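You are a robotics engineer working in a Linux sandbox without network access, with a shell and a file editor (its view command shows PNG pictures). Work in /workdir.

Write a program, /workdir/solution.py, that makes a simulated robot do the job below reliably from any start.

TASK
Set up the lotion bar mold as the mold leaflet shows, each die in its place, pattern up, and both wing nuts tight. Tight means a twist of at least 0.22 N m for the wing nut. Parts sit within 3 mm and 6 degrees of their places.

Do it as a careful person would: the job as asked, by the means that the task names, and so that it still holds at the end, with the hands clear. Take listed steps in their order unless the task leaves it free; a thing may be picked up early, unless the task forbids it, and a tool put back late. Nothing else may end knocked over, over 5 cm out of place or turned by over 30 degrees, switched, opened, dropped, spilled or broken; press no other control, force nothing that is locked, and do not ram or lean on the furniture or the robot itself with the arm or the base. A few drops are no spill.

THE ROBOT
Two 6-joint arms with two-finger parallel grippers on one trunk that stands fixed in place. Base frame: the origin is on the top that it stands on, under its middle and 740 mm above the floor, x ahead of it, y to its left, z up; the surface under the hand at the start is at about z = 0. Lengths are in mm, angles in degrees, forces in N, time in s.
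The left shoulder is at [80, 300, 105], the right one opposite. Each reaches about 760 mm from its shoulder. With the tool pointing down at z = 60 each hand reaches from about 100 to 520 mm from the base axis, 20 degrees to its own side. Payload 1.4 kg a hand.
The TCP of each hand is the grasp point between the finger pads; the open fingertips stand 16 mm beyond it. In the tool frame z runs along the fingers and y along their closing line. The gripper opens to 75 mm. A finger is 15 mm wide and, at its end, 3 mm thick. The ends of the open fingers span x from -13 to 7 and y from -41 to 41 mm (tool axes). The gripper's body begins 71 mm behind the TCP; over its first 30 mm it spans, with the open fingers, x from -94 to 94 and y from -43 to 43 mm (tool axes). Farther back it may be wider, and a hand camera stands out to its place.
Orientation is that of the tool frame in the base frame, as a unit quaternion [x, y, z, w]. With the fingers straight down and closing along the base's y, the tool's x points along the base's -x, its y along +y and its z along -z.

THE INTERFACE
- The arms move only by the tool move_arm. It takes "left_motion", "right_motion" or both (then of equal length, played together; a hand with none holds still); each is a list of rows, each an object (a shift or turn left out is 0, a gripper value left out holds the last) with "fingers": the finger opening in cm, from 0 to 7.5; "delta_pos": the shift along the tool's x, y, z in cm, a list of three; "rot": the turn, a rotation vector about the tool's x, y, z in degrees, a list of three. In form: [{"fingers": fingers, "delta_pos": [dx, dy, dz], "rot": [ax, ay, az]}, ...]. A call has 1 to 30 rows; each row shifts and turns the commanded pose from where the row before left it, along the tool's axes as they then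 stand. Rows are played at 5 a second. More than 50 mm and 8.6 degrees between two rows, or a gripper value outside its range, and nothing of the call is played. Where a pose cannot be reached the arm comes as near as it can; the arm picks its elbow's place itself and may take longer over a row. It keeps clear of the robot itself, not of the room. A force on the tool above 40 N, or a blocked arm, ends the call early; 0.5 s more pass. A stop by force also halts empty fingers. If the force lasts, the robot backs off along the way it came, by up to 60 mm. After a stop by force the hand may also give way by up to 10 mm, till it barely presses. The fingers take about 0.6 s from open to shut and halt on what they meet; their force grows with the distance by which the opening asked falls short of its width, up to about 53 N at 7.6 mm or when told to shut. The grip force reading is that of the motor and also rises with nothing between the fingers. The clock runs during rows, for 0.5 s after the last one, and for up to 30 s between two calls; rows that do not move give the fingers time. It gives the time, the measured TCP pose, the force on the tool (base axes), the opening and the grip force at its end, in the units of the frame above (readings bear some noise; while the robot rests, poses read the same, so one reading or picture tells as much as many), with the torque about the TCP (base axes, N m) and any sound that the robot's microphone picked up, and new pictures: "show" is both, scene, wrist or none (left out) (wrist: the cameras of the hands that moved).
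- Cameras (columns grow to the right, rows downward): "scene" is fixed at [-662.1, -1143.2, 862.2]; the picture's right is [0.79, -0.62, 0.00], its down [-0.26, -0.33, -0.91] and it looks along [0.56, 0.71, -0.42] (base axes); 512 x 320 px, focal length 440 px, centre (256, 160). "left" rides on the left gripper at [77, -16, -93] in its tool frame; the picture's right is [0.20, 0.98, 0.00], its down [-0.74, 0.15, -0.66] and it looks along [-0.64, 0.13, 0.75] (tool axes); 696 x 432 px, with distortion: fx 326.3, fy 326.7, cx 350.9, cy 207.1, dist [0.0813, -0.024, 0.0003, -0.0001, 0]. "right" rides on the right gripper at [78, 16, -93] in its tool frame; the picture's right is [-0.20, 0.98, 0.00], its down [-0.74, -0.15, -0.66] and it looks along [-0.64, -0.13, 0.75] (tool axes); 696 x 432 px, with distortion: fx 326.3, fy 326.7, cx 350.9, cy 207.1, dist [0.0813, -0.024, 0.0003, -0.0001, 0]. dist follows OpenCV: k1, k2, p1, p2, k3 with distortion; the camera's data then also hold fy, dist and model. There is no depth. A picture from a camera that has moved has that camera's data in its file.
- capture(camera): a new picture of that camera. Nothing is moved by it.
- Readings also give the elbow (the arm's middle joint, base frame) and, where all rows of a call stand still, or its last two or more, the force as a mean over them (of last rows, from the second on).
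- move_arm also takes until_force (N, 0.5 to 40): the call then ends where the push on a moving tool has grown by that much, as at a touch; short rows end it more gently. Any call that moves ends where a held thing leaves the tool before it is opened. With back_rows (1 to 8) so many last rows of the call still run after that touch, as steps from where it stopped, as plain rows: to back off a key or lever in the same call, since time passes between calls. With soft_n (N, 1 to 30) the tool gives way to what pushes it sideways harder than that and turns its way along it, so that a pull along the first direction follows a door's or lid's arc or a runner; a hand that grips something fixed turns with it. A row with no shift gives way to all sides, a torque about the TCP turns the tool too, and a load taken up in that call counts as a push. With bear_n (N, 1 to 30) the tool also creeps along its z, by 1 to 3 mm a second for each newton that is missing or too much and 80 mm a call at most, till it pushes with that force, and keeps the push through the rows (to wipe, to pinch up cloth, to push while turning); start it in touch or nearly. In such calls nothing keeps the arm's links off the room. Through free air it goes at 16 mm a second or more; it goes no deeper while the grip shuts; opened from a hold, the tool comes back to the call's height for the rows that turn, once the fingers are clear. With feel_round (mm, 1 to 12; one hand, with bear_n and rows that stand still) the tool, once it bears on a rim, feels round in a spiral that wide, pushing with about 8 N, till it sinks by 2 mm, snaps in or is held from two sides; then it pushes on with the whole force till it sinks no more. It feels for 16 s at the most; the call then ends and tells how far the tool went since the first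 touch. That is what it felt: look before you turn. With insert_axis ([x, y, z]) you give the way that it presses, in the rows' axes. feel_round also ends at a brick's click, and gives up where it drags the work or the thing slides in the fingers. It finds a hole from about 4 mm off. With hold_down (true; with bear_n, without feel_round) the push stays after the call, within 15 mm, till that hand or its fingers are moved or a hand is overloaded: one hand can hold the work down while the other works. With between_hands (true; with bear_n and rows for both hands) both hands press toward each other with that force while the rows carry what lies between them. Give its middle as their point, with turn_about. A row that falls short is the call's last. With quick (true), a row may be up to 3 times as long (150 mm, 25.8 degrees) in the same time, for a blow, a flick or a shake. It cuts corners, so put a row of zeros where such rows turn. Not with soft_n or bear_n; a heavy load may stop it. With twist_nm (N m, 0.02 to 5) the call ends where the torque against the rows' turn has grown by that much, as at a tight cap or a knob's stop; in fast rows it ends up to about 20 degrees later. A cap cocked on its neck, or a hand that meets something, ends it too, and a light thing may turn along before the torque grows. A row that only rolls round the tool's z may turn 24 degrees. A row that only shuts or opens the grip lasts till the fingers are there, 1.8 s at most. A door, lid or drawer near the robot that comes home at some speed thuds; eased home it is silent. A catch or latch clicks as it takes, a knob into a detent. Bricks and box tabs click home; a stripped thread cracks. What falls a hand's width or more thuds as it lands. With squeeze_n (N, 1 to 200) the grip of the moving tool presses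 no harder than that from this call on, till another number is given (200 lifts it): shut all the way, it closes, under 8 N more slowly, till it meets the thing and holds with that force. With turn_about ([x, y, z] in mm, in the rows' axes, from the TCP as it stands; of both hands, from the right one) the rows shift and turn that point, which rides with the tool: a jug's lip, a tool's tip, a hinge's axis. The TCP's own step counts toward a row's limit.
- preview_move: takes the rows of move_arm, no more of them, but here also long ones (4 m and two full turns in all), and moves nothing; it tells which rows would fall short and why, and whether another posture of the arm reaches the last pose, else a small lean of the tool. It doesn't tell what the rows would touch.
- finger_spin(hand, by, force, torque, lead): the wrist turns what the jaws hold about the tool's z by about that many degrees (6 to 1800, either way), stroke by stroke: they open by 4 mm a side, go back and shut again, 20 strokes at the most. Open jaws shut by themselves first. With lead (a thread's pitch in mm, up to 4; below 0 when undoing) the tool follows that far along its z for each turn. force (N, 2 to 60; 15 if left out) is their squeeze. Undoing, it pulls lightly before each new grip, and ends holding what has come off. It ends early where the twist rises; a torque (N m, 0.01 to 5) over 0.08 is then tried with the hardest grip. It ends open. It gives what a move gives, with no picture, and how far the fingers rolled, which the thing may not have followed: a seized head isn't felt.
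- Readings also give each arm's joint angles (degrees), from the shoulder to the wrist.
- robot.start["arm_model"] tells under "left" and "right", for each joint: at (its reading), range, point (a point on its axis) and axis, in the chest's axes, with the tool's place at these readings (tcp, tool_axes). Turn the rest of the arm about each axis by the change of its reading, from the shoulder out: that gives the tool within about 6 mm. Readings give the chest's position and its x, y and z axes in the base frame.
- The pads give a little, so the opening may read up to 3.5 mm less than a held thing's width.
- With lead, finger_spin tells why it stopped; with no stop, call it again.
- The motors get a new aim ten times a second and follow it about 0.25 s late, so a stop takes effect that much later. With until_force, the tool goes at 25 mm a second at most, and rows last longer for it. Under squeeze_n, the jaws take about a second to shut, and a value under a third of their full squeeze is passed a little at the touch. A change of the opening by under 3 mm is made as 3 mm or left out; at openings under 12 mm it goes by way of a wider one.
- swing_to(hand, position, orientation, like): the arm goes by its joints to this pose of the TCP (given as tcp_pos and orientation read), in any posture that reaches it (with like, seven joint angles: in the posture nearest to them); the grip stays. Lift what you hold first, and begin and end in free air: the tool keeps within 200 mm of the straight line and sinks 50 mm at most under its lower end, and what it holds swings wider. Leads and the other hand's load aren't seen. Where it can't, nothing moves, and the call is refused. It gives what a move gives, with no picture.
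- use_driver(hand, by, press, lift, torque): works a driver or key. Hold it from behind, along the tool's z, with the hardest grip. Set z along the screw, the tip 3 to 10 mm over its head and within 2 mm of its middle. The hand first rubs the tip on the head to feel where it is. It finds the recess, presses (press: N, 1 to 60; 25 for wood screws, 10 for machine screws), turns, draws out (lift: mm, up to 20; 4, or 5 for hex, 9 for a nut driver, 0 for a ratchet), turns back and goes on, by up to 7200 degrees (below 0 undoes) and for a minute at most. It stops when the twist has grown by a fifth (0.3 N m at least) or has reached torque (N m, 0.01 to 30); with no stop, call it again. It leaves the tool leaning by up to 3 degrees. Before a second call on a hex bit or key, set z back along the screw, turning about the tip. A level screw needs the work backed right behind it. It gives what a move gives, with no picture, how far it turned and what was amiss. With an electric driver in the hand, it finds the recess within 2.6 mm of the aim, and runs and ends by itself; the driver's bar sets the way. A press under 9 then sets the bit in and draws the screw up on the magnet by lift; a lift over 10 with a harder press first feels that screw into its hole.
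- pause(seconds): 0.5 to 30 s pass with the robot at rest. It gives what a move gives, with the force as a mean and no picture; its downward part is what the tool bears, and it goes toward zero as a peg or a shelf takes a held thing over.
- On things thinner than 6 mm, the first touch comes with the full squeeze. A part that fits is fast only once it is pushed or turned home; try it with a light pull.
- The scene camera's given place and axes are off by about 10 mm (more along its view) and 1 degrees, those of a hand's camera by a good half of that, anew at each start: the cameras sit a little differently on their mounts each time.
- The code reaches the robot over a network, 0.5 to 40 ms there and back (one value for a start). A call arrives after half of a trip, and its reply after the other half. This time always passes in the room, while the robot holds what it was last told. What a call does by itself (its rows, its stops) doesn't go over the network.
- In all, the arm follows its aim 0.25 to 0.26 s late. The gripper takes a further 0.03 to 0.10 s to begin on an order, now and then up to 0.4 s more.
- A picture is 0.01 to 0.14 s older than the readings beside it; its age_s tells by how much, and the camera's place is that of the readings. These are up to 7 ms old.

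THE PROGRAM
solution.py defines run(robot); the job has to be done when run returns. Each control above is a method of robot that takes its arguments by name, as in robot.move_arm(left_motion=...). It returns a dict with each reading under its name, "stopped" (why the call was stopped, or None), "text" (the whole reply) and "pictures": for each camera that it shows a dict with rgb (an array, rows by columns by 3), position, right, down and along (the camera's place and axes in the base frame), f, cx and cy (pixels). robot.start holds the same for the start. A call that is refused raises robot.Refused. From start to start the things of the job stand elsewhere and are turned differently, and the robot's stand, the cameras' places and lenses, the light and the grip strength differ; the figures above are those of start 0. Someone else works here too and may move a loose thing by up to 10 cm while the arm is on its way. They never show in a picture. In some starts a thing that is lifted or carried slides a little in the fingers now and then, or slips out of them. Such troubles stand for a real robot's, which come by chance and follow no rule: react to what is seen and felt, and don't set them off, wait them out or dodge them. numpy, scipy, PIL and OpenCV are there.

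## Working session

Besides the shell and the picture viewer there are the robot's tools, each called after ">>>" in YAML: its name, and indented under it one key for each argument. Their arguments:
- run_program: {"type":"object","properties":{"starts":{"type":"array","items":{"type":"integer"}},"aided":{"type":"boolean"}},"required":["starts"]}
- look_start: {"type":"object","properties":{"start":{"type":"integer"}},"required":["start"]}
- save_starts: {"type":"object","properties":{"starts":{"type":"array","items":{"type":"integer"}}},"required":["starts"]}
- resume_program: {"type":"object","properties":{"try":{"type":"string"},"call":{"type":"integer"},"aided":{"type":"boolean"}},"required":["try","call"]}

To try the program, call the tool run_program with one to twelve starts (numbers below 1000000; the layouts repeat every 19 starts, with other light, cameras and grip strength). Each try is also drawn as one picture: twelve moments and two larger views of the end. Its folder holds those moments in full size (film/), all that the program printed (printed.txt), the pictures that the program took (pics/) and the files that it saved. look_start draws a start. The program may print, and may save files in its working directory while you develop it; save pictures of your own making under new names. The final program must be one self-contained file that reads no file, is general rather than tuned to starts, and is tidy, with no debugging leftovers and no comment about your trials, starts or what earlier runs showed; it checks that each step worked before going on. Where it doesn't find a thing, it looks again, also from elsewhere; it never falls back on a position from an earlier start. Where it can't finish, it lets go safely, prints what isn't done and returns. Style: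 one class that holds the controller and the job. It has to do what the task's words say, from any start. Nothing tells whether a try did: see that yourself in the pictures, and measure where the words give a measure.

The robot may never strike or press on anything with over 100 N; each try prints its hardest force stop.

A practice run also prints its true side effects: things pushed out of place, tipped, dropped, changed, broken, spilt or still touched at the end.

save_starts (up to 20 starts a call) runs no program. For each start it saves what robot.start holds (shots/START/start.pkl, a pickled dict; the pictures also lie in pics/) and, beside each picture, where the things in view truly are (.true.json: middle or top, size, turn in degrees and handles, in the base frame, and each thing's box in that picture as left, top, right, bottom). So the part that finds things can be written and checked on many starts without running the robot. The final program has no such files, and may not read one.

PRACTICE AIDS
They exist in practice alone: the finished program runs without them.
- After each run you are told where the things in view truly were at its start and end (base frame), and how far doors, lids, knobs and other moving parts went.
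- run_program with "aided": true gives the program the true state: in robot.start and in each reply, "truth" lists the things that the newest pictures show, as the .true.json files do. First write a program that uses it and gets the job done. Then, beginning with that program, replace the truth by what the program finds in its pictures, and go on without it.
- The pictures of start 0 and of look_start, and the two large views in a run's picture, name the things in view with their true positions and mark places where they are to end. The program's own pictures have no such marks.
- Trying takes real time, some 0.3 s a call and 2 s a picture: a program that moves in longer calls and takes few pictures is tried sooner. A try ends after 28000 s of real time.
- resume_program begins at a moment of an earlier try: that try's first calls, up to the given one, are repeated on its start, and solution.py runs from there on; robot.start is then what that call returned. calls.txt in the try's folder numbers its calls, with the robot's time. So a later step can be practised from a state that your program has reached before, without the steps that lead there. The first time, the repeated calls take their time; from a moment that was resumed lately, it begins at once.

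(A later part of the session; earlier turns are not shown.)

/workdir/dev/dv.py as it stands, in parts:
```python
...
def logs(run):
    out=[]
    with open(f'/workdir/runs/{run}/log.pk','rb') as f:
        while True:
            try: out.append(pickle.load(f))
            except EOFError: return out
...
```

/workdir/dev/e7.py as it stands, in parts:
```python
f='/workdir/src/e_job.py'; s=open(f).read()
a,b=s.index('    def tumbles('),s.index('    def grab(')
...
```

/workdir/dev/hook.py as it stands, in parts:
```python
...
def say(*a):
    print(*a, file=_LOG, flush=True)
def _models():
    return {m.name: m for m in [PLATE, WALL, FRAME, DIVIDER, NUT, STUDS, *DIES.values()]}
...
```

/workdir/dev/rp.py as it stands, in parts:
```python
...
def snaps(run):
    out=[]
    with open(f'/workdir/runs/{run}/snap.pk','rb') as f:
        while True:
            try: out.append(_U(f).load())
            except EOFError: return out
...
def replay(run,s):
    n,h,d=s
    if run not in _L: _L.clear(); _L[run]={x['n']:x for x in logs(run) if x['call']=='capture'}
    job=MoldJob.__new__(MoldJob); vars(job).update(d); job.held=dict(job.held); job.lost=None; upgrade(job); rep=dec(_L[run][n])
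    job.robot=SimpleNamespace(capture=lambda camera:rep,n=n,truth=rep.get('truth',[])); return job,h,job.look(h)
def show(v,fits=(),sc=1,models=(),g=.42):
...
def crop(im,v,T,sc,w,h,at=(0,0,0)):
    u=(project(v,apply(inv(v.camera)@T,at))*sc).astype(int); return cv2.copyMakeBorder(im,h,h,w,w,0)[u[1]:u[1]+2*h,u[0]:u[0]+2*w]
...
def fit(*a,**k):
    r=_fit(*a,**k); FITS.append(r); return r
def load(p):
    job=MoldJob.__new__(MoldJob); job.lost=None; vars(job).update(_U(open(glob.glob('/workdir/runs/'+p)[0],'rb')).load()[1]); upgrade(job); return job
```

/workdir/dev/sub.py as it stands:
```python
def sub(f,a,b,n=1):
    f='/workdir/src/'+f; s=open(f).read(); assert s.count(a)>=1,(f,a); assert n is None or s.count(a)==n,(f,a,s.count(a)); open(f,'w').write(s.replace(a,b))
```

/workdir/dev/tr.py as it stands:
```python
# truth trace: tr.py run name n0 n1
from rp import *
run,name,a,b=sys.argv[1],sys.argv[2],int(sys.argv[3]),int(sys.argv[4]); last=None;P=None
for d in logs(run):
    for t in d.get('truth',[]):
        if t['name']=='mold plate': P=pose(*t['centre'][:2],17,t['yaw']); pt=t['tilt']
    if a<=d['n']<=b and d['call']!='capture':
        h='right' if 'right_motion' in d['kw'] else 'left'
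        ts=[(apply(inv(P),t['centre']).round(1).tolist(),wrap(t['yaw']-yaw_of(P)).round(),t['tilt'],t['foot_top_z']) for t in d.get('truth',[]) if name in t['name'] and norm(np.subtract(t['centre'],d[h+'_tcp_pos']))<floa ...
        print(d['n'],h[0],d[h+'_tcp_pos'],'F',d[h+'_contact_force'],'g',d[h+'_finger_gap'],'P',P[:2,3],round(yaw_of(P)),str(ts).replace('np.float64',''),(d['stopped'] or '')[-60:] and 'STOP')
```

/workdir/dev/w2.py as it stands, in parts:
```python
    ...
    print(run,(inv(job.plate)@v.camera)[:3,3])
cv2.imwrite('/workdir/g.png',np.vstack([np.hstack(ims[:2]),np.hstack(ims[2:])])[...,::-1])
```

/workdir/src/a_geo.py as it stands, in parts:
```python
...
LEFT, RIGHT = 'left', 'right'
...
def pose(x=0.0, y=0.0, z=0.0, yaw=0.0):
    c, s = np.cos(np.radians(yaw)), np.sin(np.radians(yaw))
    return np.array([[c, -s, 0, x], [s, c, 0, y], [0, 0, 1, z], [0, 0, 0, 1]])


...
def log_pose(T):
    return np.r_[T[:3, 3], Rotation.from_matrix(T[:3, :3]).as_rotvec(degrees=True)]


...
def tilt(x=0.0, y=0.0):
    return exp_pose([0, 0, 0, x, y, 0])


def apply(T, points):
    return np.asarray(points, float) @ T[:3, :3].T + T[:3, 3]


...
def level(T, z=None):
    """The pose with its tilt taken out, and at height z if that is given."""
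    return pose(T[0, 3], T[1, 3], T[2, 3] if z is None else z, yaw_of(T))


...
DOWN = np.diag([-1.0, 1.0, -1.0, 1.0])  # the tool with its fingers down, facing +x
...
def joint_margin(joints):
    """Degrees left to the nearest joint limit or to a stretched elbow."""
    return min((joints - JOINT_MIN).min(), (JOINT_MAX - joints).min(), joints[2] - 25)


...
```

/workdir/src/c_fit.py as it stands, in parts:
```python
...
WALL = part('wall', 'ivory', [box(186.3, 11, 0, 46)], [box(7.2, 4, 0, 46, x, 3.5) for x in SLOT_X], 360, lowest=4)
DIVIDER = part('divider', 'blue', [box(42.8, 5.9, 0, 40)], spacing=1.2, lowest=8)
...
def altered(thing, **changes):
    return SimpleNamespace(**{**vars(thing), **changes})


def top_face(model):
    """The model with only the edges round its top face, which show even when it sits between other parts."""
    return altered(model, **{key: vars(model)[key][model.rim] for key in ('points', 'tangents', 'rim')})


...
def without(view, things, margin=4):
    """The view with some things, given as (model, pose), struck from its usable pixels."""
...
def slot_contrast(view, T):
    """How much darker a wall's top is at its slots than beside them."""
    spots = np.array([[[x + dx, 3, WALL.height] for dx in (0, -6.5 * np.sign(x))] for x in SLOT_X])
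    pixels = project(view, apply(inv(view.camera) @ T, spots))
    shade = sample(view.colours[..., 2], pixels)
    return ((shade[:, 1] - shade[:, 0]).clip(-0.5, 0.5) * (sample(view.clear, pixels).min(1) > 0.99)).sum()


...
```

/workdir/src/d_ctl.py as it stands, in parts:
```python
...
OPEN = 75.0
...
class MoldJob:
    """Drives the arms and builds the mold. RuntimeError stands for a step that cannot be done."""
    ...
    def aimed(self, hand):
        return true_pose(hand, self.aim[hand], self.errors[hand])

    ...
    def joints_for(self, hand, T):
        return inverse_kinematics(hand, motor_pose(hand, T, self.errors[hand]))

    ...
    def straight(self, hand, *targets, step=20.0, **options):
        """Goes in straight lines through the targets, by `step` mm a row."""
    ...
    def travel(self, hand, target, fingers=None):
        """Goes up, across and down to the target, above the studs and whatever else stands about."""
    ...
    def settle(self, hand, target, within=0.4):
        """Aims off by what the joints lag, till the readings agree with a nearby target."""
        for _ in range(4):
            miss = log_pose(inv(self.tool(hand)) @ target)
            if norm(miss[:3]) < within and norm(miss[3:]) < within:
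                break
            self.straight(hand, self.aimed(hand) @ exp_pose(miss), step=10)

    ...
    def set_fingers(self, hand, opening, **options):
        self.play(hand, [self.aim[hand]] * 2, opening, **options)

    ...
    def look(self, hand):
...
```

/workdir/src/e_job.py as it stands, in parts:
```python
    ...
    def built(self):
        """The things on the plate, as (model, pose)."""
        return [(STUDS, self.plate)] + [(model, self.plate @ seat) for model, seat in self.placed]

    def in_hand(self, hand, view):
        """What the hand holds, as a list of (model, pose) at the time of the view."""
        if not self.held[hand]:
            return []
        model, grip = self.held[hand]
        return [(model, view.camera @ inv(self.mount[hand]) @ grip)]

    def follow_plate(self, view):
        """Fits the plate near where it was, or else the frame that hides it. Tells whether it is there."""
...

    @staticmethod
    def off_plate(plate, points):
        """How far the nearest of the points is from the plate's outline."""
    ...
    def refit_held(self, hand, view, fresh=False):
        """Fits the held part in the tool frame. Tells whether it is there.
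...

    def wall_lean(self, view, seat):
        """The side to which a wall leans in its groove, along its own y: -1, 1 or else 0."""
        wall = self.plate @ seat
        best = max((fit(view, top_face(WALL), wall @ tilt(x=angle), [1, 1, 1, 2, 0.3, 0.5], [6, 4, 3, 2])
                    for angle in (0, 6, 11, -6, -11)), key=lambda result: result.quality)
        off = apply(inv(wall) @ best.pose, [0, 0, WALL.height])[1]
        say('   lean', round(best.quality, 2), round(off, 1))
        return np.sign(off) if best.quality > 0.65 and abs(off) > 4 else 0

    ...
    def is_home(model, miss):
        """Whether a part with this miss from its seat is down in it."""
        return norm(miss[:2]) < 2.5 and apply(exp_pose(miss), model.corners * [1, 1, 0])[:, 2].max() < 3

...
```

```bash
cd /workdir && cp -r src src_bak8 && cd dev && cat > e1.py <<'E'
from sub import sub
f='/workdir/src/e_job.py'
s=open(f).read()
a=s.index('    def wall_lean(');b=s.index('    @staticmethod\n    def is_home')
s=s[:a]+'''    def leans(self, view, seat):
        """Whether a wall leans outward in its groove. The dies keep it from leaning inward."""
        def look_at(angle):
            fitted = fit(view, top_face(WALL), wall @ tilt(x=angle), [1, 1, 1, 2, 0.3, 0.5], [6, 4, 3, 2])
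            tipped = fitted.quality > 0.65 and apply(inv(wall) @ fitted.pose, [0, 0, WALL.height])[1] < -4
            return fitted.quality + 0.3 * slot_contrast(view, fitted.pose) - 0.2 * tipped, tipped

        wall = self.plate @ seat
        return max(map(look_at, (0, 6, 11)))[1]

    def stand_wall_up(self, seat):
        """Nudges a leaning wall upright with the shut fingers."""
        pushes = [[self.plate @ seat @ pose(0, -y, WALL.height + 8, turn) @ DOWN for y in (23, 8)] for turn in (0, 180)]
        start, end = max(pushes, key=lambda push: joint_margin(self.joints_for(LEFT, push[0])))
        self.travel(LEFT, pose(z=15) @ start, 0)
        self.settle(LEFT, pose(z=15) @ start, 0.7)
        there = pose(z=-15) @ self.aimed(LEFT)
        self.straight(LEFT, there, end @ inv(start) @ there, there, step=3)

    def is_seated(self, model, seat):
        """Looks whether the part that was just let go of sits in its place, and sets right any wall that leans."""
        station, things = self.aimed(LEFT), self.placed + [(model, seat)]
        walls = [place for other, place in things if other is WALL and model in (WALL, DIVIDER)]
        self.set_fingers(LEFT, OPEN)
        for nudges_left in range(3, -1, -1):
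            view = self.look(LEFT)
            self.follow_plate(without(view, [(model, self.plate @ seat)]))
            leaning = [wall for wall in walls if self.leans(view, wall)]
            if not leaning or not nudges_left:
                break
            say('LEANING', self.robot.n)
            self.stand_wall_up(leaning[0])
            self.travel(LEFT, station, OPEN)
        fitted = fit(view, top_face(model), self.plate @ seat, [1, 1, 3, 1, 1, 1], [12, 8, 4, 3, 2, 2])
        miss = log_pose(inv(self.plate @ seat) @ fitted.pose)
        say('  seated', round(fitted.quality, 2), round(fitted.seen, 2), miss)
        return not leaning and fitted.quality > 0.5 and self.is_home(model, miss)

'''+s[b:]
open(f,'w').write(s)
E
python3 e1.py; cat > w6.py <<'E'
from rp import *
import rp,pickle
rp.say=lambda *a:None
V=pickle.load(open('/tmp/wallviews.pk','rb'));M=rp._models()
bad=0;Q=[]
for run,n,kind,ws,v,plate,placed in V:
    v=altered(v,light=v.light.astype(np.float32),colours=v.colours.astype(np.float32),clear=v.clear.astype(np.float32),members={})
    job=MoldJob.__new__(MoldJob); job.plate=plate
    for m,T in placed:
        if m!='wall': continue
        side=int(np.sign(T[1,3]))
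        if side in ws and job.leans(v,T)!=(ws[side][1]>5): print('WRONG',run,n,side,ws[side]); bad+=1
    m,T=placed[-1];m=M[m]
    f=fit(v, top_face(m), plate @ T, [1, 1, 3, 1, 1, 1], [12, 8, 4, 3, 2, 2]); miss=log_pose(inv(plate@T)@f.pose)
    if f.quality<.62 or not job.is_home(m,miss): print(run,n,kind,round(f.quality,2),miss,job.is_home(m,miss),[w[1] for w in ws.values()])
print(bad)
E
timeout 500 python3 w6.py; grep -h -B8 "TROUBLE" ../runs/040_start21/dev.txt | cut -c1-200 | head -30
```

```text
032_start19 373 wall 0.59 [ 0.12  0.11 -0.38 -0.03 -0.04  0.08] True [0, 0]
033_start19 357 wall 0.59 [ 0.09 -0.16 -0.32  0.15 -0.1   0.03] True [0, 0]
033_start21 432 wall 0.61 [ 0.08 -0.14 -0.43  0.19 -0.2   0.05] True [0, 0]
033_start25 424 wall 0.62 [ 0.12 -0.09 -0.46  0.24 -0.09  0.1 ] True [0, 0]
040_start19 385 wall 0.59 [ 0.08 -0.08 -0.47  0.17 -0.01  0.07] True [0, 0]
040_start19 465 wall 0.59 [ 0.13 -0.13 -0.41  0.18 -0.05  0.04] True [0, 0]
040_start19 575 wall 0.6 [ 0.09 -0.09 -0.52  0.17 -0.06 -0.24] True [0, 0]
040_start22 352 wall 0.58 [ 0.05  0.09 -0.43  0.03 -0.07 -0.2 ] True [0, 0]
040_start22 432 wall 0.59 [ 0.02  0.12 -0.51  0.   -0.06 -0.03] True [0, 0]
040_start22 544 wall 0.61 [ 0.01  0.09 -0.51  0.06 -0.04 -0.02] True [0, 0]
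040_start22 624 wall 0.61 [ 0.02  0.   -0.5   0.13 -0.04 -0.03] True [0, 0]
040_start22 732 wall 0.6 [ 0.03 -0.1  -0.52  0.17 -0.04 -0.2 ] True [0, 0]
040_start22 818 wall 0.58 [ 0.05  0.03 -0.41  0.06 -0.04 -0.19] True [0, 0]
040_start28 370 wall 0.6 [ 0.05  0.14 -0.4  -0.03 -0.03  0.14] True [0, 0]
0
   held  0.95 0.98 [ 0.   -0.03 -0.1  -0.12  0.03 -0.01] 33.8
   plate 1.0 1.0 0.36 [-0.   -0.04 -0.09  0.01  0.01 -0.08] plate
  home [ 0.15 -0.08  0.52  0.38  0.8  -0.04] [0.8, 0.7, 4.2] 3.3
   plate 1.0 1.0 0.51 [0.51 0.07 0.74 0.08 0.05 0.08] plate
  seated 0.99 1.0 [ 1.96  0.06  2.26 -0.66 -1.99  0.14]
lowered 0.1 n 258 pos [341.64 119.22  36.71] lag [-0.7   0.56  1.6   0.22 -0.1   0.05] F [0.1 0.8 0.8] M [-0.04 -0.01  0.01] gap 47.8 0.1 
grabbed n 260 pos [341.65 119.61  36.41] lag [-0.4   0.31  1.9   0.22 -0.1   0.05] F [0.1 0.4 0.3] M [-0.04  0.01  0.05] gap 33.8 52.2 
   held fresh 0.89 1.0 [-0.84  0.26 -0.29 -0.1  -0.25  0.23] 33.8
TROUBLE 262 the pink die does not sit in its place
```

```bash
cd /workdir/dev; grep -h -B45 "TROUBLE" ../runs/040_start28/dev.txt | grep -v "held\|plate" | cut -c1-200 | head -40; grep -n "HALT\|TROUBLE" ../runs/040_start19/dev.txt | cut -c1-260; grep -h "TROUBLE" ../runs/040_*/dev.txt | cut -d' ' -f3- | sort | uniq -c
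```

```text
  tap [-0.51  0.47] [-0.4  -3.9   4.08 -0.63 -0.02 -0.17] 4.3 9.6
  tap [ 0.07 -0.78] [-0.06  2.9   4.85 -0.23  0.09  0.01] 4.9 9.7
  tap [0.54 0.7 ] [-1.56 -4.75  5.3  -1.21  0.36 -0.05] 5.8 9.7
  tap [-0.96 -0.17] [ 1.22  1.88  4.55  0.57 -0.18 -0.02] 4.8 7.9
  tap [ 0.9  -0.57] [ 0.03 -0.32  4.52  0.29 -0.18 -0.03] 4.6 7.2
  tap [-0.3   1.12] [-0.44 -0.61  4.64 -0.   -0.04  0.02] 4.6 8.5
  tap [-0.58 -1.11] [-0.49  0.13  4.75 -0.08  0.05  0.  ] 4.8 6.2
  tap [1.26 0.46] [-0.86 -0.59  4.52  0.44  0.02 -0.02] 4.7 8.4
  tap [-1.33  0.55] [ 0.54 -0.16  4.61  0.16  0.   -0.01] 4.7 7.4
  tap [ 0.65 -1.39] [ 0.17 -0.84  4.77 -0.16  0.08  0.13] 4.8 5.1
  tap [0.49 1.55] [-0.01 -0.97  4.76 -0.14  0.06  0.15] 4.8 5.4
  tap [-1.49 -0.86] [ 0.55  0.41  4.53  0.29 -0.02 -0.17] 4.6 3.7
  tap [ 1.77 -0.39] [-0.5  -0.92  4.62  0.26  0.01 -0.23] 4.7 4.9
  tap [-1.1   1.56] [-0.39 -0.08  4.69 -0.14  0.    0.05] 4.7 6.3
  tap [-0.26 -1.98] [-0.25  0.45  4.78 -0.27  0.07  0.08] 4.9 3.7
TROUBLE 477 the divider does not go into its place
7:HALT 73 left None [('left hand out of reach, approached as far as the arm can', "row 7 (row 7: the arm would meet the robot's body; short by 5.0 mm and 1.0 degrees)")]
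9:HALT 74 left None [('left hand out of reach, approached as far as the arm can', "row 1 (row 1: the arm would meet the robot's body; short by 5.0 mm and 0.0 degrees)")]
11:HALT 75 left None [('left hand out of reach, approached as far as the arm can', "row 1 (row 1: the arm would meet the robot's body; short by 5.0 mm and 0.0 degrees)")]
17:HALT 84 left stopped in row 5 (left hand): the force on the tool passed its limit at 68 N (the readings are from after the stop); the commanded pose is now the measured one []
234:TROUBLE 441 the wall does not sit in its place
277:TROUBLE 522 the wall does not sit in its place
329:TROUBLE 635 the wall does not sit in its place
330:HALT 636 left stopped in row 2 (left hand): the held thing left the tool; the commanded pose is now the measured one []
      1 the divider does not go into its place
      1 the pink die does not sit in its place
     21 the wall does not sit in its place
      1 the yellow die has slipped out of the right hand
```

```bash
cd /workdir/dev; head -22 ../runs/040_start19/dev.txt | cut -c1-220; cat > q1.py <<'E'
from rp import *
for d in logs('040_start19'):
    if 68<=d['n']<=88 and d['call']!='capture':
        h='right' if 'right_motion' in d['kw'] else 'left'
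        print(d['n'],h,len(d['kw'].get(h+'_motion',[])),d[h+'_tcp_pos'],d[h+'_joint angles'],d[h+'_contact_force'],d['right_tcp_pos'])
    if d['n']==84: print([(t['name'],t['centre'],t['yaw']) for t in d['truth']])
E
python3 q1.py; python3 tr.py 040_start21 pink 248 262 | cut -c1-200
```

```text
MATCH 0 0.8410596026490066 0.8342541436464088 [17.93 -3.78 -0.41]
   trio yellow pink green 18.248314621549213 [np.float64(0.8128091432989614), np.float64(0.8594978476991305), np.float64(0.7372529642373926)] [2.8  2.79 2.62] [2.85 2.91 2.77]
ORDER ('yellow', 'pink', 'green')
CHECKPOINT 67 at0 t 114.1
===== yellow die
   plate 1.0 1.0 0.81 [ 0.54  0.25  0.07 -0.03 -0.05  0.07] plate
HALT 73 left None [('left hand out of reach, approached as far as the arm can', "row 7 (row 7: the arm would meet the robot's body; short by 5.0 mm and 1.0 degrees)")]
dragged n 73 pos [211.52 262.67  37.51] lag [-36.78 156.5   -0.51  -2.23   1.17  40.79] F [3.7 9.9 0.2] M [-0.87  0.84 -0.47] gap 7.8 52.4 
HALT 74 left None [('left hand out of reach, approached as far as the arm can', "row 1 (row 1: the arm would meet the robot's body; short by 5.0 mm and 0.0 degrees)")]
dragged n 74 pos [211.52 262.67  37.51] lag [-36.78 156.5   -0.51  -2.23   1.17  40.79] F [3.6 9.6 0.5] M [-0.93  0.85 -0.43] gap 7.8 52.9 
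HALT 75 left None [('left hand out of reach, approached as far as the arm can', "row 1 (row 1: the arm would meet the robot's body; short by 5.0 mm and 0.0 degrees)")]
dragged n 75 pos [211.52 262.67  37.51] lag [-36.78 156.5   -0.51  -2.23   1.17  40.79] F [3.3 9.2 0.3] M [-0.92  0.81 -0.47] gap 7.8 53.1 
planned [255.94 154.27  17.  ] 22.334581405426047 27.35030317615327
   plate 1.0 1.0 0.58 [ 0.18  0.07 -0.02 -0.06  0.04  0.01] plate
found [318.1  233.15  16.61] -16.907429101620085 81.61322776048726
   plate 1.0 1.0 0.83 [-1.3   0.34  0.48  0.12  0.01  0.2 ] plate
HALT 84 left stopped in row 5 (left hand): the force on the tool passed its limit at 68 N (the readings are from after the stop); the commanded pose is now the measured one []
planned [316.96 233.86  17.08] -16.704504017115614 81.72978698177155
   plate 1.0 1.0 0.55 [ 0.   -0.    0.08  0.02  0.05 -0.  ] plate
found [316.49 234.09  16.53] -16.53832955353592 81.87215553774288
   plate 1.0 1.0 0.61 [ 0.78  0.25  0.5  -0.01  0.16 -0.23] plate
dragged n 94 pos [224.26  68.06  38.93] lag [-0.05  2.55 -1.93 -0.43  0.19  1.07] F [-1.3  6.3 -0.3] M [-0.33  0.16 -0.01] gap 7.8 53.0 
68 left 11 [210.8, 286.4, 118.1] [15.7, -16.1, 0.0, 120.5, 79.4, 90.0, -38.7] [2.9, -0.4, 1.1] [279.3, -294.3, 148.5]
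69 left 1 [209.8, 286.6, 111.0] [15.7, -16.1, 0.0, 122.2, 77.9, 90.0, -38.7] [0.8, -1.1, 1.2] [279.3, -294.3, 148.5]
71 left 5 [208.5, 286.7, 38.9] [15.8, -13.2, 0.0, 136.8, 60.3, 90.0, -38.6] [0.3, 0.1, 1.5] [279.3, -294.3, 148.5]
72 left 2 [208.8, 287.3, 38.4] [15.9, -13.2, 0.0, 137.0, 60.0, 90.3, -39.0] [0.5, 0.0, 1.1] [279.3, -294.4, 148.5]
73 left 30 [201.2, 271.8, 40.0] [22.7, -12.7, 0.0, 136.6, 60.7, 92.3, -29.4] [3.7, 9.9, 0.2] [279.3, -294.4, 148.5]
74 left 19 [201.2, 271.8, 40.0] [22.7, -12.7, 0.0, 136.6, 60.7, 92.3, -29.4] [3.6, 9.6, 0.5] [279.3, -294.4, 148.5]
75 left 19 [201.2, 271.8, 40.0] [22.7, -12.7, 0.0, 136.6, 60.7, 92.3, -29.4] [3.3, 9.2, 0.3] [279.3, -294.4, 148.5]
76 left 1 [201.2, 271.8, 40.0] [22.7, -12.7, 0.0, 136.6, 60.7, 92.3, -29.4] [3.7, 8.8, 0.5] [279.2, -294.4, 148.5]
77 left 2 [201.7, 270.7, 40.3] [22.9, -12.8, 0.0, 136.6, 60.6, 92.3, -29.3] [3.7, 5.4, 2.7] [279.2, -294.3, 148.5]
78 left 4 [200.9, 265.7, 117.6] [22.0, -16.0, 0.0, 120.7, 79.1, 90.8, -25.1] [-1.0, -1.1, -1.9] [279.2, -294.3, 148.5]
79 left 9 [238.3, 175.7, 153.7] [34.0, -3.7, 0.0, 101.4, 80.6, 88.6, -1.1] [0.1, 2.1, -1.6] [279.2, -294.4, 148.5]
81 left 10 [200.2, 265.4, 118.1] [19.2, -17.0, 0.0, 120.9, 78.9, 88.0, -26.0] [1.8, -1.8, 1.9] [279.2, -294.3, 148.5]
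82 left 1 [200.1, 265.3, 111.4] [19.2, -16.9, 0.0, 122.4, 77.4, 88.0, -26.1] [-0.1, 0.2, 0.5] [279.2, -294.4, 148.5]
84 left 5 [200.6, 267.2, 60.8] [19.9, -15.1, 0.0, 132.9, 65.3, 89.4, -25.0] [1.6, -1.3, 4.6] [279.4, -294.3, 148.5]
[('mold plate', [304.0, 237.0, 43.0], -16.0), ('honeycomb die', [242.0, -175.0, 12.0], -74.0), ('flower die', [266.0, -259.0, 12.0], -74.0), ('leaf die', [218.0, -90.0, 12.0], -74.0), ('grooved side wall', [251.0, 583.0, 28.0], -112.0), ('grooved side wall', [316.0, 557.0, 28.0], -112.0), ('divider', [369.0, -36.0, 25.0], -74.0), ('divider', [387.0, -99.0, 25.0], -74.0), ('divider', [405.0, -163.0, 25.0], -74.0), ('divider', [423.0, -226.0, 25.0], -74.0), ('clamp frame', [400.0, 523.0, 19.0], -112.0), ('wing nut', [300.0, -106.0, 16.0], -74.0), ('wing nut', [327.0, -202.0, 16.0], -74.0), ('mold die tray', [319.0, -153.0, 7.0], -74.0), ('mold wall tray', [330.0, 552.0, 8.0], -112.0)]
85 left 3 [202.3, 265.9, 119.1] [19.7, -16.3, 0.0, 120.3, 79.1, 89.0, -25.4] [-3.1, 0.1, -1.7] [279.4, -294.3, 148.5]
86 left 10 [288.1, 244.8, 150.5] [14.1, 1.7, 0.0, 97.1, 81.4, 89.4, -4.4] [-1.5, -1.1, 0.3] [279.5, -294.3, 148.6]
88 left 12 [205.0, 271.8, 119.6] [24.6, -19.1, 0.0, 122.1, 81.1, 89.4, -55.5] [0.6, 1.1, 0.8] [279.5, -294.3, 148.6]
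248 l [345.4, 122.5, 88.3] F [0.4, 0.3, 1.1] g 47.8 P [345. 120.] -132 [] 
249 l [344.6, 123.2, 56.1] F [0.9, 0.1, 0.9] g 47.8 P [345. 120.] -132 [] 
250 l [344.3, 124.9, 52.9] F [0.5, -1.2, 1.0] g 47.8 P [345. 120.] -132 [] 
251 l [343.4, 124.8, 52.7] F [0.9, -1.7, -0.8] g 47.8 P [345. 120.] -132 [] 
252 l [344.7, 124.1, 54.1] F [-1.1, 1.5, -0.6] g 47.8 P [345. 120.] -132 [] 
253 l [343.3, 124.4, 54.0] F [2.2, -1.5, 0.5] g 47.8 P [345. 120.] -132 [] 
254 l [343.5, 124.2, 47.0] F [0.0, 0.6, 2.1] g 47.8 P [345. 120.] -132 [] 
255 l [343.4, 123.9, 44.9] F [-2.8, 3.6, -0.4] g 47.8 P [345. 120.] -132 [] 
256 l [343.8, 123.7, 42.8] F [0.0, -0.6, 1.3] g 47.8 P [345. 120.] -132 [] 
257 l [343.9, 123.6, 40.5] F [0.0, -0.5, 0.4] g 47.8 P [345. 120.] -132 [] 
258 l [343.9, 123.6, 38.1] F [0.1, 0.8, 0.8] g 47.8 P [345. 120.] -132 [] 
259 l [343.9, 123.7, 38.1] F [0.2, 0.3, 1.6] g 47.8 P [345. 120.] -132 [] 
260 l [343.9, 124.0, 37.8] F [0.1, 0.4, 0.3] g 33.8 P [345. 120.] -132 [] 
261 l [342.7, 124.1, 82.3] F [-1.8, 1.7, -2.5] g 33.8 P [345. 120.] -132 [] 
```

```bash
cd /workdir/dev; grep -h -B75 "TROUBLE" ../runs/040_start28/dev.txt | cut -c1-160 | head -36; python3 tr.py 040_start28 divider 410 445 60 | cut -c1-200
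```

```text
   held  0.96 1.0 [ 0.01 -0.02  0.31  0.05  0.59  0.07] 5.1
   held  0.97 1.0 [-0.04  0.03  0.01 -0.02  0.01  0.15] 5.1
   footprint 54 0.0
lowered 4.8 n 396 pos [208.05  31.01  42.65] lag [0.62 0.1  0.77 0.04 0.03 0.01] F [ 1.8  4.4 15.7] M [-0.07  0.11 -0.02] gap 5.1 52.1 
   spot divider 0.98 1.0 [210.9   33.24  -2.48] [211.19  34.13  -0.92] 66.5
at part n 408 pos [212.77  38.37  42.83] lag [ 0.02 -0.24  0.17  0.15  0.14  0.29] F [-0.3 -0.8 -1.1] M [-0.02  0.03  0.04] gap 28.2 0.0 
gripped n 409 pos [212.67  38.17  42.92] lag [-0.21 -0.26  0.08  0.15  0.14  0.29] F [-0.4 -0.4 -0.6] M [-0.05 -0.04  0.02] gap 5.1 52.3 
   held fresh 1.0 1.0 [ 0.71 -0.02  0.14  0.27 -0.37 -0.02] 5.1
   held  1.0 1.0 [-0.04  0.01  0.11 -0.16 -0.1  -0.25] 5.1
CHECKPOINT 412 got5 t 515.3
   held  1.0 1.0 [-0.03 -0.05  0.23 -0.19 -0.12 -0.13] 5.1
   plate 0.99 0.97 0.31 [ 1.85  1.32  0.47 -0.    0.04  0.11] plate
  miss [ 2.03 -3.36 60.69 -0.04 -0.14  0.05] True
   held  1.0 1.0 [0.04 0.01 0.02 0.28 0.04 0.03] 5.1
   plate 1.0 1.0 0.33 [ 0.61 -0.28 -0.01 -0.01  0.01  0.09] plate
  miss [ 5.07 -0.06 43.68  0.01  0.12  0.24] True
   held  1.0 1.0 [-0.02  0.12 -0.16 -0.2  -0.31 -0.01] 5.1
   plate 1.0 1.0 0.33 [-0.12  0.2  -0.84  0.12  0.06 -0.06] plate
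  trim [-5.44 -2.3   0.16 -0.1  -0.34  2.53] 11.8 4.6 True
   held  0.94 1.0 [-0.01 -0.02  0.15 -0.07  0.25  0.  ] 5.1
   plate 1.0 1.0 0.33 [-0.1   0.    0.6  -0.06 -0.08 -0.01] plate
   held  0.98 1.0 [-0.03 -0.12  0.1  -0.15  0.14  0.02] 5.1
   plate 1.0 1.0 0.33 [-0.4  -0.37 -0.25 -0.01  0.09 -0.11] plate
  tap [0 0] [ 1.3   6.43  4.37  1.07 -0.18  0.3 ] 4.8 10.0
   held  1.0 1.0 [ 0.   -0.01 -0.02  0.06 -0.04  0.02] 5.1
   plate 1.0 1.0 0.32 [-0.34  0.11  0.08 -0.01 -0.05 -0.06] plate
  tap [0 0] [-0.23 -3.12  4.08 -0.45 -0.18 -0.01] 4.3 9.6
   held  1.0 1.0 [ 0.   -0.    0.03 -0.02  0.06  0.03] 5.1
   plate 1.0 1.0 0.32 [ 0.47  0.03 -0.11  0.02  0.03  0.19] plate
  tap [0.6 0. ] [-0.65  3.54  4.51  0.72  0.07 -0.17] 4.8 8.8
   held  1.0 1.0 [ 0.01 -0.    0.03  0.    0.12  0.03] 5.1
   plate 1.0 1.0 0.32 [ 0.07 -0.02 -0.03  0.04 -0.03 -0.08] plate
  tap [-0.51  0.47] [-0.4  -3.9   4.08 -0.63 -0.02 -0.17] 4.3 9.6
   held  1.0 1.0 [-0.02 -0.01 -0.1   0.04 -0.3  -0.04] 5.1
   plate 1.0 1.0 0.32 [-0.44 -0.41  0.07 -0.02 -0.03 -0.1 ] plate
  tap [ 0.07 -0.78] [-0.06  2.9   4.85 -0.23  0.09  0.01] 4.9 9.7
411 l [211.1, 39.0, 67.3] F [0.2, 0.5, -0.7] g 5.1 P [328. 188.] 60 [([-199.9, 24.3, 25.0], (-84.0), 0, [22.0, 62.0])] 
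413 l [212.8, 41.1, 147.2] F [-1.1, 2.5, -1.6] g 5.1 P [328. 188.] 60 [([-199.9, 24.3, 104.0], (-84.0), 0, [101.0, 142.0])] 
414 l [287.2, 121.2, 145.7] F [2.7, -1.4, 1.4] g 5.1 P [328. 188.] 60 [([-83.1, -4.1, 104.0], (0.0), 0, [101.0, 141.0])] 
415 l [286.1, 121.6, 122.7] F [2.9, -2.6, 0.4] g 5.1 P [328. 188.] 60 [([-82.7, -2.7, 81.0], (0.0), 1, [78.0, 118.0])] 
417 l [285.3, 126.2, 105.7] F [1.8, -1.6, 0.6] g 5.1 P [328. 188.] 60 [([-79.8, 0.1, 64.0], (0.0), 1, [61.0, 101.0])] 
419 l [285.8, 127.1, 105.2] F [1.0, -1.2, -0.2] g 5.1 P [328. 188.] 60 [([-78.4, -0.2, 63.0], (0.0), 1, [60.0, 101.0])] 
420 l [284.3, 128.0, 100.8] F [-0.8, 0.8, 11.8] g 5.1 P [328. 188.] 60 [([-78.5, 2.0, 60.0], (0.0), 0, [57.0, 97.0])] 
422 l [285.7, 126.7, 106.8] F [-0.2, 0.0, 0.9] g 5.1 P [328. 188.] 60 [([-78.4, -0.2, 65.0], (0.0), 0, [62.0, 102.0])] 
424 l [272.2, 126.1, 101.1] F [1.9, -2.8, 10.0] g 5.1 P [328. 188.] 60 [([-85.4, 11.9, 60.0], (-2.0), 1, [56.0, 97.0])] 
426 l [275.5, 123.4, 105.6] F [-2.3, 1.1, -0.8] g 5.1 P [328. 188.] 60 [([-86.0, 6.9, 64.0], (-2.0), 1, [61.0, 101.0])] 
427 l [278.5, 120.8, 100.1] F [2.4, -1.3, 9.6] g 5.1 P [328. 188.] 60 [([-87.1, 2.8, 59.0], (-3.0), 0, [56.0, 96.0])] 
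429 l [279.2, 120.0, 105.9] F [-0.6, 1.3, -1.6] g 5.1 P [328. 188.] 60 [([-87.5, 1.5, 64.0], (-3.0), 1, [61.0, 101.0])] 
430 l [274.0, 123.9, 101.2] F [1.4, -0.6, 8.8] g 5.1 P [328. 188.] 60 [([-87.5, 9.5, 60.0], (-3.0), 1, [57.0, 97.0])] 
432 l [276.9, 121.5, 106.0] F [-4.0, 1.4, -1.1] g 5.1 P [328. 188.] 60 [([-88.1, 4.6, 64.0], (-3.0), 1, [61.0, 101.0])] 
433 l [279.5, 120.9, 100.4] F [3.6, -2.4, 9.6] g 5.1 P [328. 188.] 60 [([-87.1, 2.8, 59.0], (-3.0), 1, [56.0, 97.0])] 
435 l [280.4, 120.8, 105.5] F [-2.7, 1.7, -0.7] g 5.1 P [328. 188.] 60 [([-87.5, 1.5, 64.0], (-3.0), 1, [61.0, 101.0])] 
436 l [273.8, 124.0, 101.4] F [1.1, -0.9, 9.7] g 5.1 P [328. 188.] 60 [([-87.0, 8.7, 60.0], (-3.0), 1, [57.0, 97.0])] 
438 l [276.8, 121.6, 107.0] F [-3.4, 2.3, -1.2] g 5.1 P [328. 188.] 60 [([-88.1, 4.6, 65.0], (-3.0), 1, [62.0, 103.0])] 
439 l [279.6, 120.0, 101.0] F [2.6, -2.5, 9.7] g 5.1 P [328. 188.] 60 [([-88.8, 1.8, 60.0], (-3.0), 1, [57.0, 97.0])] 
441 l [280.4, 119.9, 106.3] F [-1.8, 1.7, -1.2] g 5.1 P [328. 188.] 60 [([-88.3, 1.0, 65.0], (-3.0), 1, [61.0, 102.0])] 
442 l [276.1, 124.7, 101.4] F [2.0, -2.1, 7.9] g 5.1 P [328. 188.] 60 [([-85.1, 7.4, 60.0], (-3.0), 1, [56.0, 97.0])] 
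444 l [277.9, 123.4, 106.6] F [-2.8, 1.7, -1.4] g 5.1 P [328. 188.] 60 [([-85.9, 4.7, 65.0], (-3.0), 1, [62.0, 102.0])] 
445 l [276.8, 122.1, 101.3] F [2.4, -2.0, 7.2] g 5.1 P [328. 188.] 60 [([-86.4, 5.6, 60.0], (-3.0), 1, [57.0, 97.0])] 
```

```bash
cd /workdir/dev; python3 tr.py 040_start21 flower 236 248 | cut -c1-200; cat > q2.py <<'E'
import glob,re,numpy as np
np.set_printoptions(suppress=True,precision=2,linewidth=200)
R={}
for f in glob.glob('/workdir/runs/0[34]*/dev.txt'):
    k=None
    for l in open(f):
        if l.startswith('====='): k=l.split()[-1]
        m=re.match(r'  trim \[(.*)\] (\S+) (\S+) (\S+)',l)
        if m and k: R.setdefault(k,[]).append((f.split('/')[3],np.array(m[1].split(),float),m[2],m[3],m[4]))
for k,v in R.items():
    a=np.array([x[1] for x in v]); print(k,len(v),'p50',np.median(abs(a),0),'p95',np.percentile(abs(a),95,axis=0))
    for x in v:
        if np.linalg.norm(x[1][:3])>2.7 or abs(x[1][5])>1.2 or x[4]=='False': print('   ',*x)
E
python3 q2.py
```

```text
237 l [343.8, 124.7, 40.4] F [-0.1, 0.9, 1.5] g 33.8 P [345. 120.] -132 [([0.0, 0.0, 8.0], (0.0), 0, [18.0, 32.0])] 
239 l [344.0, 124.3, 39.2] F [0.8, 0.7, 4.2] g 33.8 P [345. 120.] -132 [([0.7, 0.7, 7.0], (0.0), 0, [17.0, 31.0])] 
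241 l [344.4, 124.5, 39.6] F [-1.5, 1.4, 0.3] g 33.8 P [345. 120.] -132 [([0.7, 0.7, 7.0], (0.0), 0, [17.0, 32.0])] 
242 l [345.4, 124.2, 39.9] F [-2.3, 0.7, 0.5] g 41.9 P [345. 120.] -132 [([0.7, 0.7, 7.0], (0.0), 0, [17.0, 31.0])] 
243 l [344.8, 124.8, 63.9] F [0.4, -0.4, -1.6] g 41.9 P [345. 120.] -132 [([0.7, 0.7, 7.0], (0.0), 0, [17.0, 31.0])] 
244 l [345.0, 124.6, 64.3] F [0.1, -0.1, -0.4] g 74.8 P [345. 120.] -132 [([0.7, 0.7, 7.0], (0.0), 0, [17.0, 31.0])] 
246 l [345.2, 125.1, 120.0] F [0.4, -0.1, -1.9] g 74.8 P [345. 120.] -132 [([0.7, 0.7, 7.0], (0.0), 0, [17.0, 31.0])] 
247 l [345.4, 122.7, 121.2] F [0.9, 1.2, -0.5] g 47.8 P [345. 120.] -132 [([0.7, 0.7, 7.0], (0.0), 0, [17.0, 31.0])] 
248 l [345.4, 122.5, 88.3] F [0.4, 0.3, 1.1] g 47.8 P [345. 120.] -132 [([0.7, 0.7, 7.0], (0.0), 0, [17.0, 31.0])] 
die 31 p50 [0.45 0.2  0.81 0.19 0.19 0.21] p95 [0.84 0.5  1.27 0.59 0.35 0.56]
wall 38 p50 [0.23 0.16 1.96 0.17 0.32 0.08] p95 [0.53 0.39 2.8  0.29 0.72 0.24]
    040_start22 [ 0.6   0.11  2.8  -0.22  0.37  0.14] 12.7 3.3 True
    040_start27 [ 0.41  0.38  3.37 -0.36  0.75 -0.18] 13.7 3.7 True
    040_start32 [ 0.2   0.17  2.74 -0.32  0.59  0.05] 11.3 3.2 True
    040_start32 [ 0.27  1.41  2.54  0.05  0.54 -0.72] 26.1 5.2 True
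    040_start21 [ 0.16  0.11  2.8  -0.24  0.72 -0.  ] 6.3 3.4 True
divider 29 p50 [0.69 0.08 0.53 0.12 0.34 0.45] p95 [4.72 1.65 2.11 0.41 0.84 2.03]
    040_start28 [-5.44 -2.3   0.16 -0.1  -0.34  2.53] 11.8 4.6 True
    040_start28 [-1.96  0.07  0.47  0.37 -0.64 -1.28] 14.0 5.1 True
    040_start27 [-6.69 -3.04  0.03  0.72 -0.82  4.79] 17.9 5.2 True
    040_start27 [-3.63 -0.67  0.93 -0.19 -0.27 -0.71] 19.1 4.8 True
    040_start31 [-0.66 -0.22  2.62  0.23  0.39 -0.1 ] 7.6 2.8 True
```

```bash
cd /workdir/dev; grep -n "trim\|CHECKPOINT.*got\|tap \|home" ../runs/040_start27/dev.txt | sed -n '/got5/,/got9/p' | cut -c1-130 | head -50; cat > q3.py <<'E'
from rp import *
import rp
rp.say=lambda *a:None
ims=[]
for run,n in [('040_start28',421)]:
    S={s[0]:s for s in snaps(run)}
    job,h,v=replay(run,S[n]); job.refit_held(h,v); job.follow_plate(v)
    model=DIVIDER; seen=job.in_hand(h,v)[0][1]; resting=job.plate@level(inv(job.plate)@seen,40)
    f=fit(v, altered(model, lowest=-1), resting, [4, 4, 0.02, 1, 12 / model.radius, 2], [6, 4, 3, 2],colourless=0.45, around=job.built())
    print(log_pose(inv(seen)@f.pose),f.quality,f.usable,log_pose(inv(job.plate)@seen),(inv(seen)@v.camera)[:3,3])
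    ims+=[crop(show(v,models=[(model,seen)],sc=3),v,seen,3,300,300,(0,0,20))[::-1,::-1],crop(show(v,[f],sc=3),v,seen,3,300,300,(0,0,20))[::-1,::-1]]
cv2.imwrite('/workdir/g.png',np.hstack(ims)[...,::-1])
E
python3 q3.py
```

```text
228:CHECKPOINT 410 got5 t 491.6
237:  trim [ 1.78  0.13  1.82  0.12 -0.58  0.74] 12.7 3.8 True
242:  tap [0 0] [0.02 0.67 0.86 0.17 0.03 0.13] 0.9 0.0
244:  home [ 1.16 -0.61  0.06  0.2   0.21  0.24] [1.8, -1.0, 7.4] 2.8
268:CHECKPOINT 472 got6 t 559.2
277:  trim [-0.47  0.03  0.63 -0.02 -0.33 -0.56] 16.6 3.9 True
282:  tap [0 0] [ 0.79 -0.88  1.45  0.09 -0.31  0.04] 1.5 1.4
284:  home [ 0.48  0.44 -0.18  0.46 -0.15  0.11] [4.4, -1.6, 13.0] 2.3
306:CHECKPOINT 537 got7 t 629.0
315:  trim [-6.69 -3.04  0.03  0.72 -0.82  4.79] 17.9 5.2 True
320:  tap [0 0] [-0.28  1.6   2.78  1.18 -0.22 -0.07] 3.2 -0.3
323:  tap [0 0] [ 0.49 -0.43  0.95  0.67  0.18 -0.08] 1.2 1.3
325:  home [ 0.27  0.71  2.26  0.65  0.13 -0.11] [2.6, -0.5, 14.2] 4.6
327:  home [ 0.3   0.67  2.19  0.84  0.15 -0.1 ] [1.3, -0.7, 19.1] 5.5
329:  home [ 0.22  0.61  1.87  0.91 -0.01 -0.15] [0.6, -1.2, 24.7] 7.5
350:CHECKPOINT 613 got8 t 706.7
359:  trim [-3.63 -0.67  0.93 -0.19 -0.27 -0.71] 19.1 4.8 True
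364:  tap [0 0] [-0.89 -6.14  4.65 -1.28  0.02 -0.17] 5.1 10.9
367:  tap [0 0] [-0.16  4.99  0.5   0.76  0.35  0.18] 0.8 1.3
369:  home [-0.89  3.76  0.39  1.    0.28  0.14] [3.8, -3.3, 15.7] 2.9
386:CHECKPOINT 663 got9 t 765.1
[-5.44 -2.3   0.16 -0.1  -0.34  2.53] 0.7346938775510204 49 [-78.1    1.25  39.8   -0.33   0.19  89.91] [ 86.22  12.56 142.93]
```

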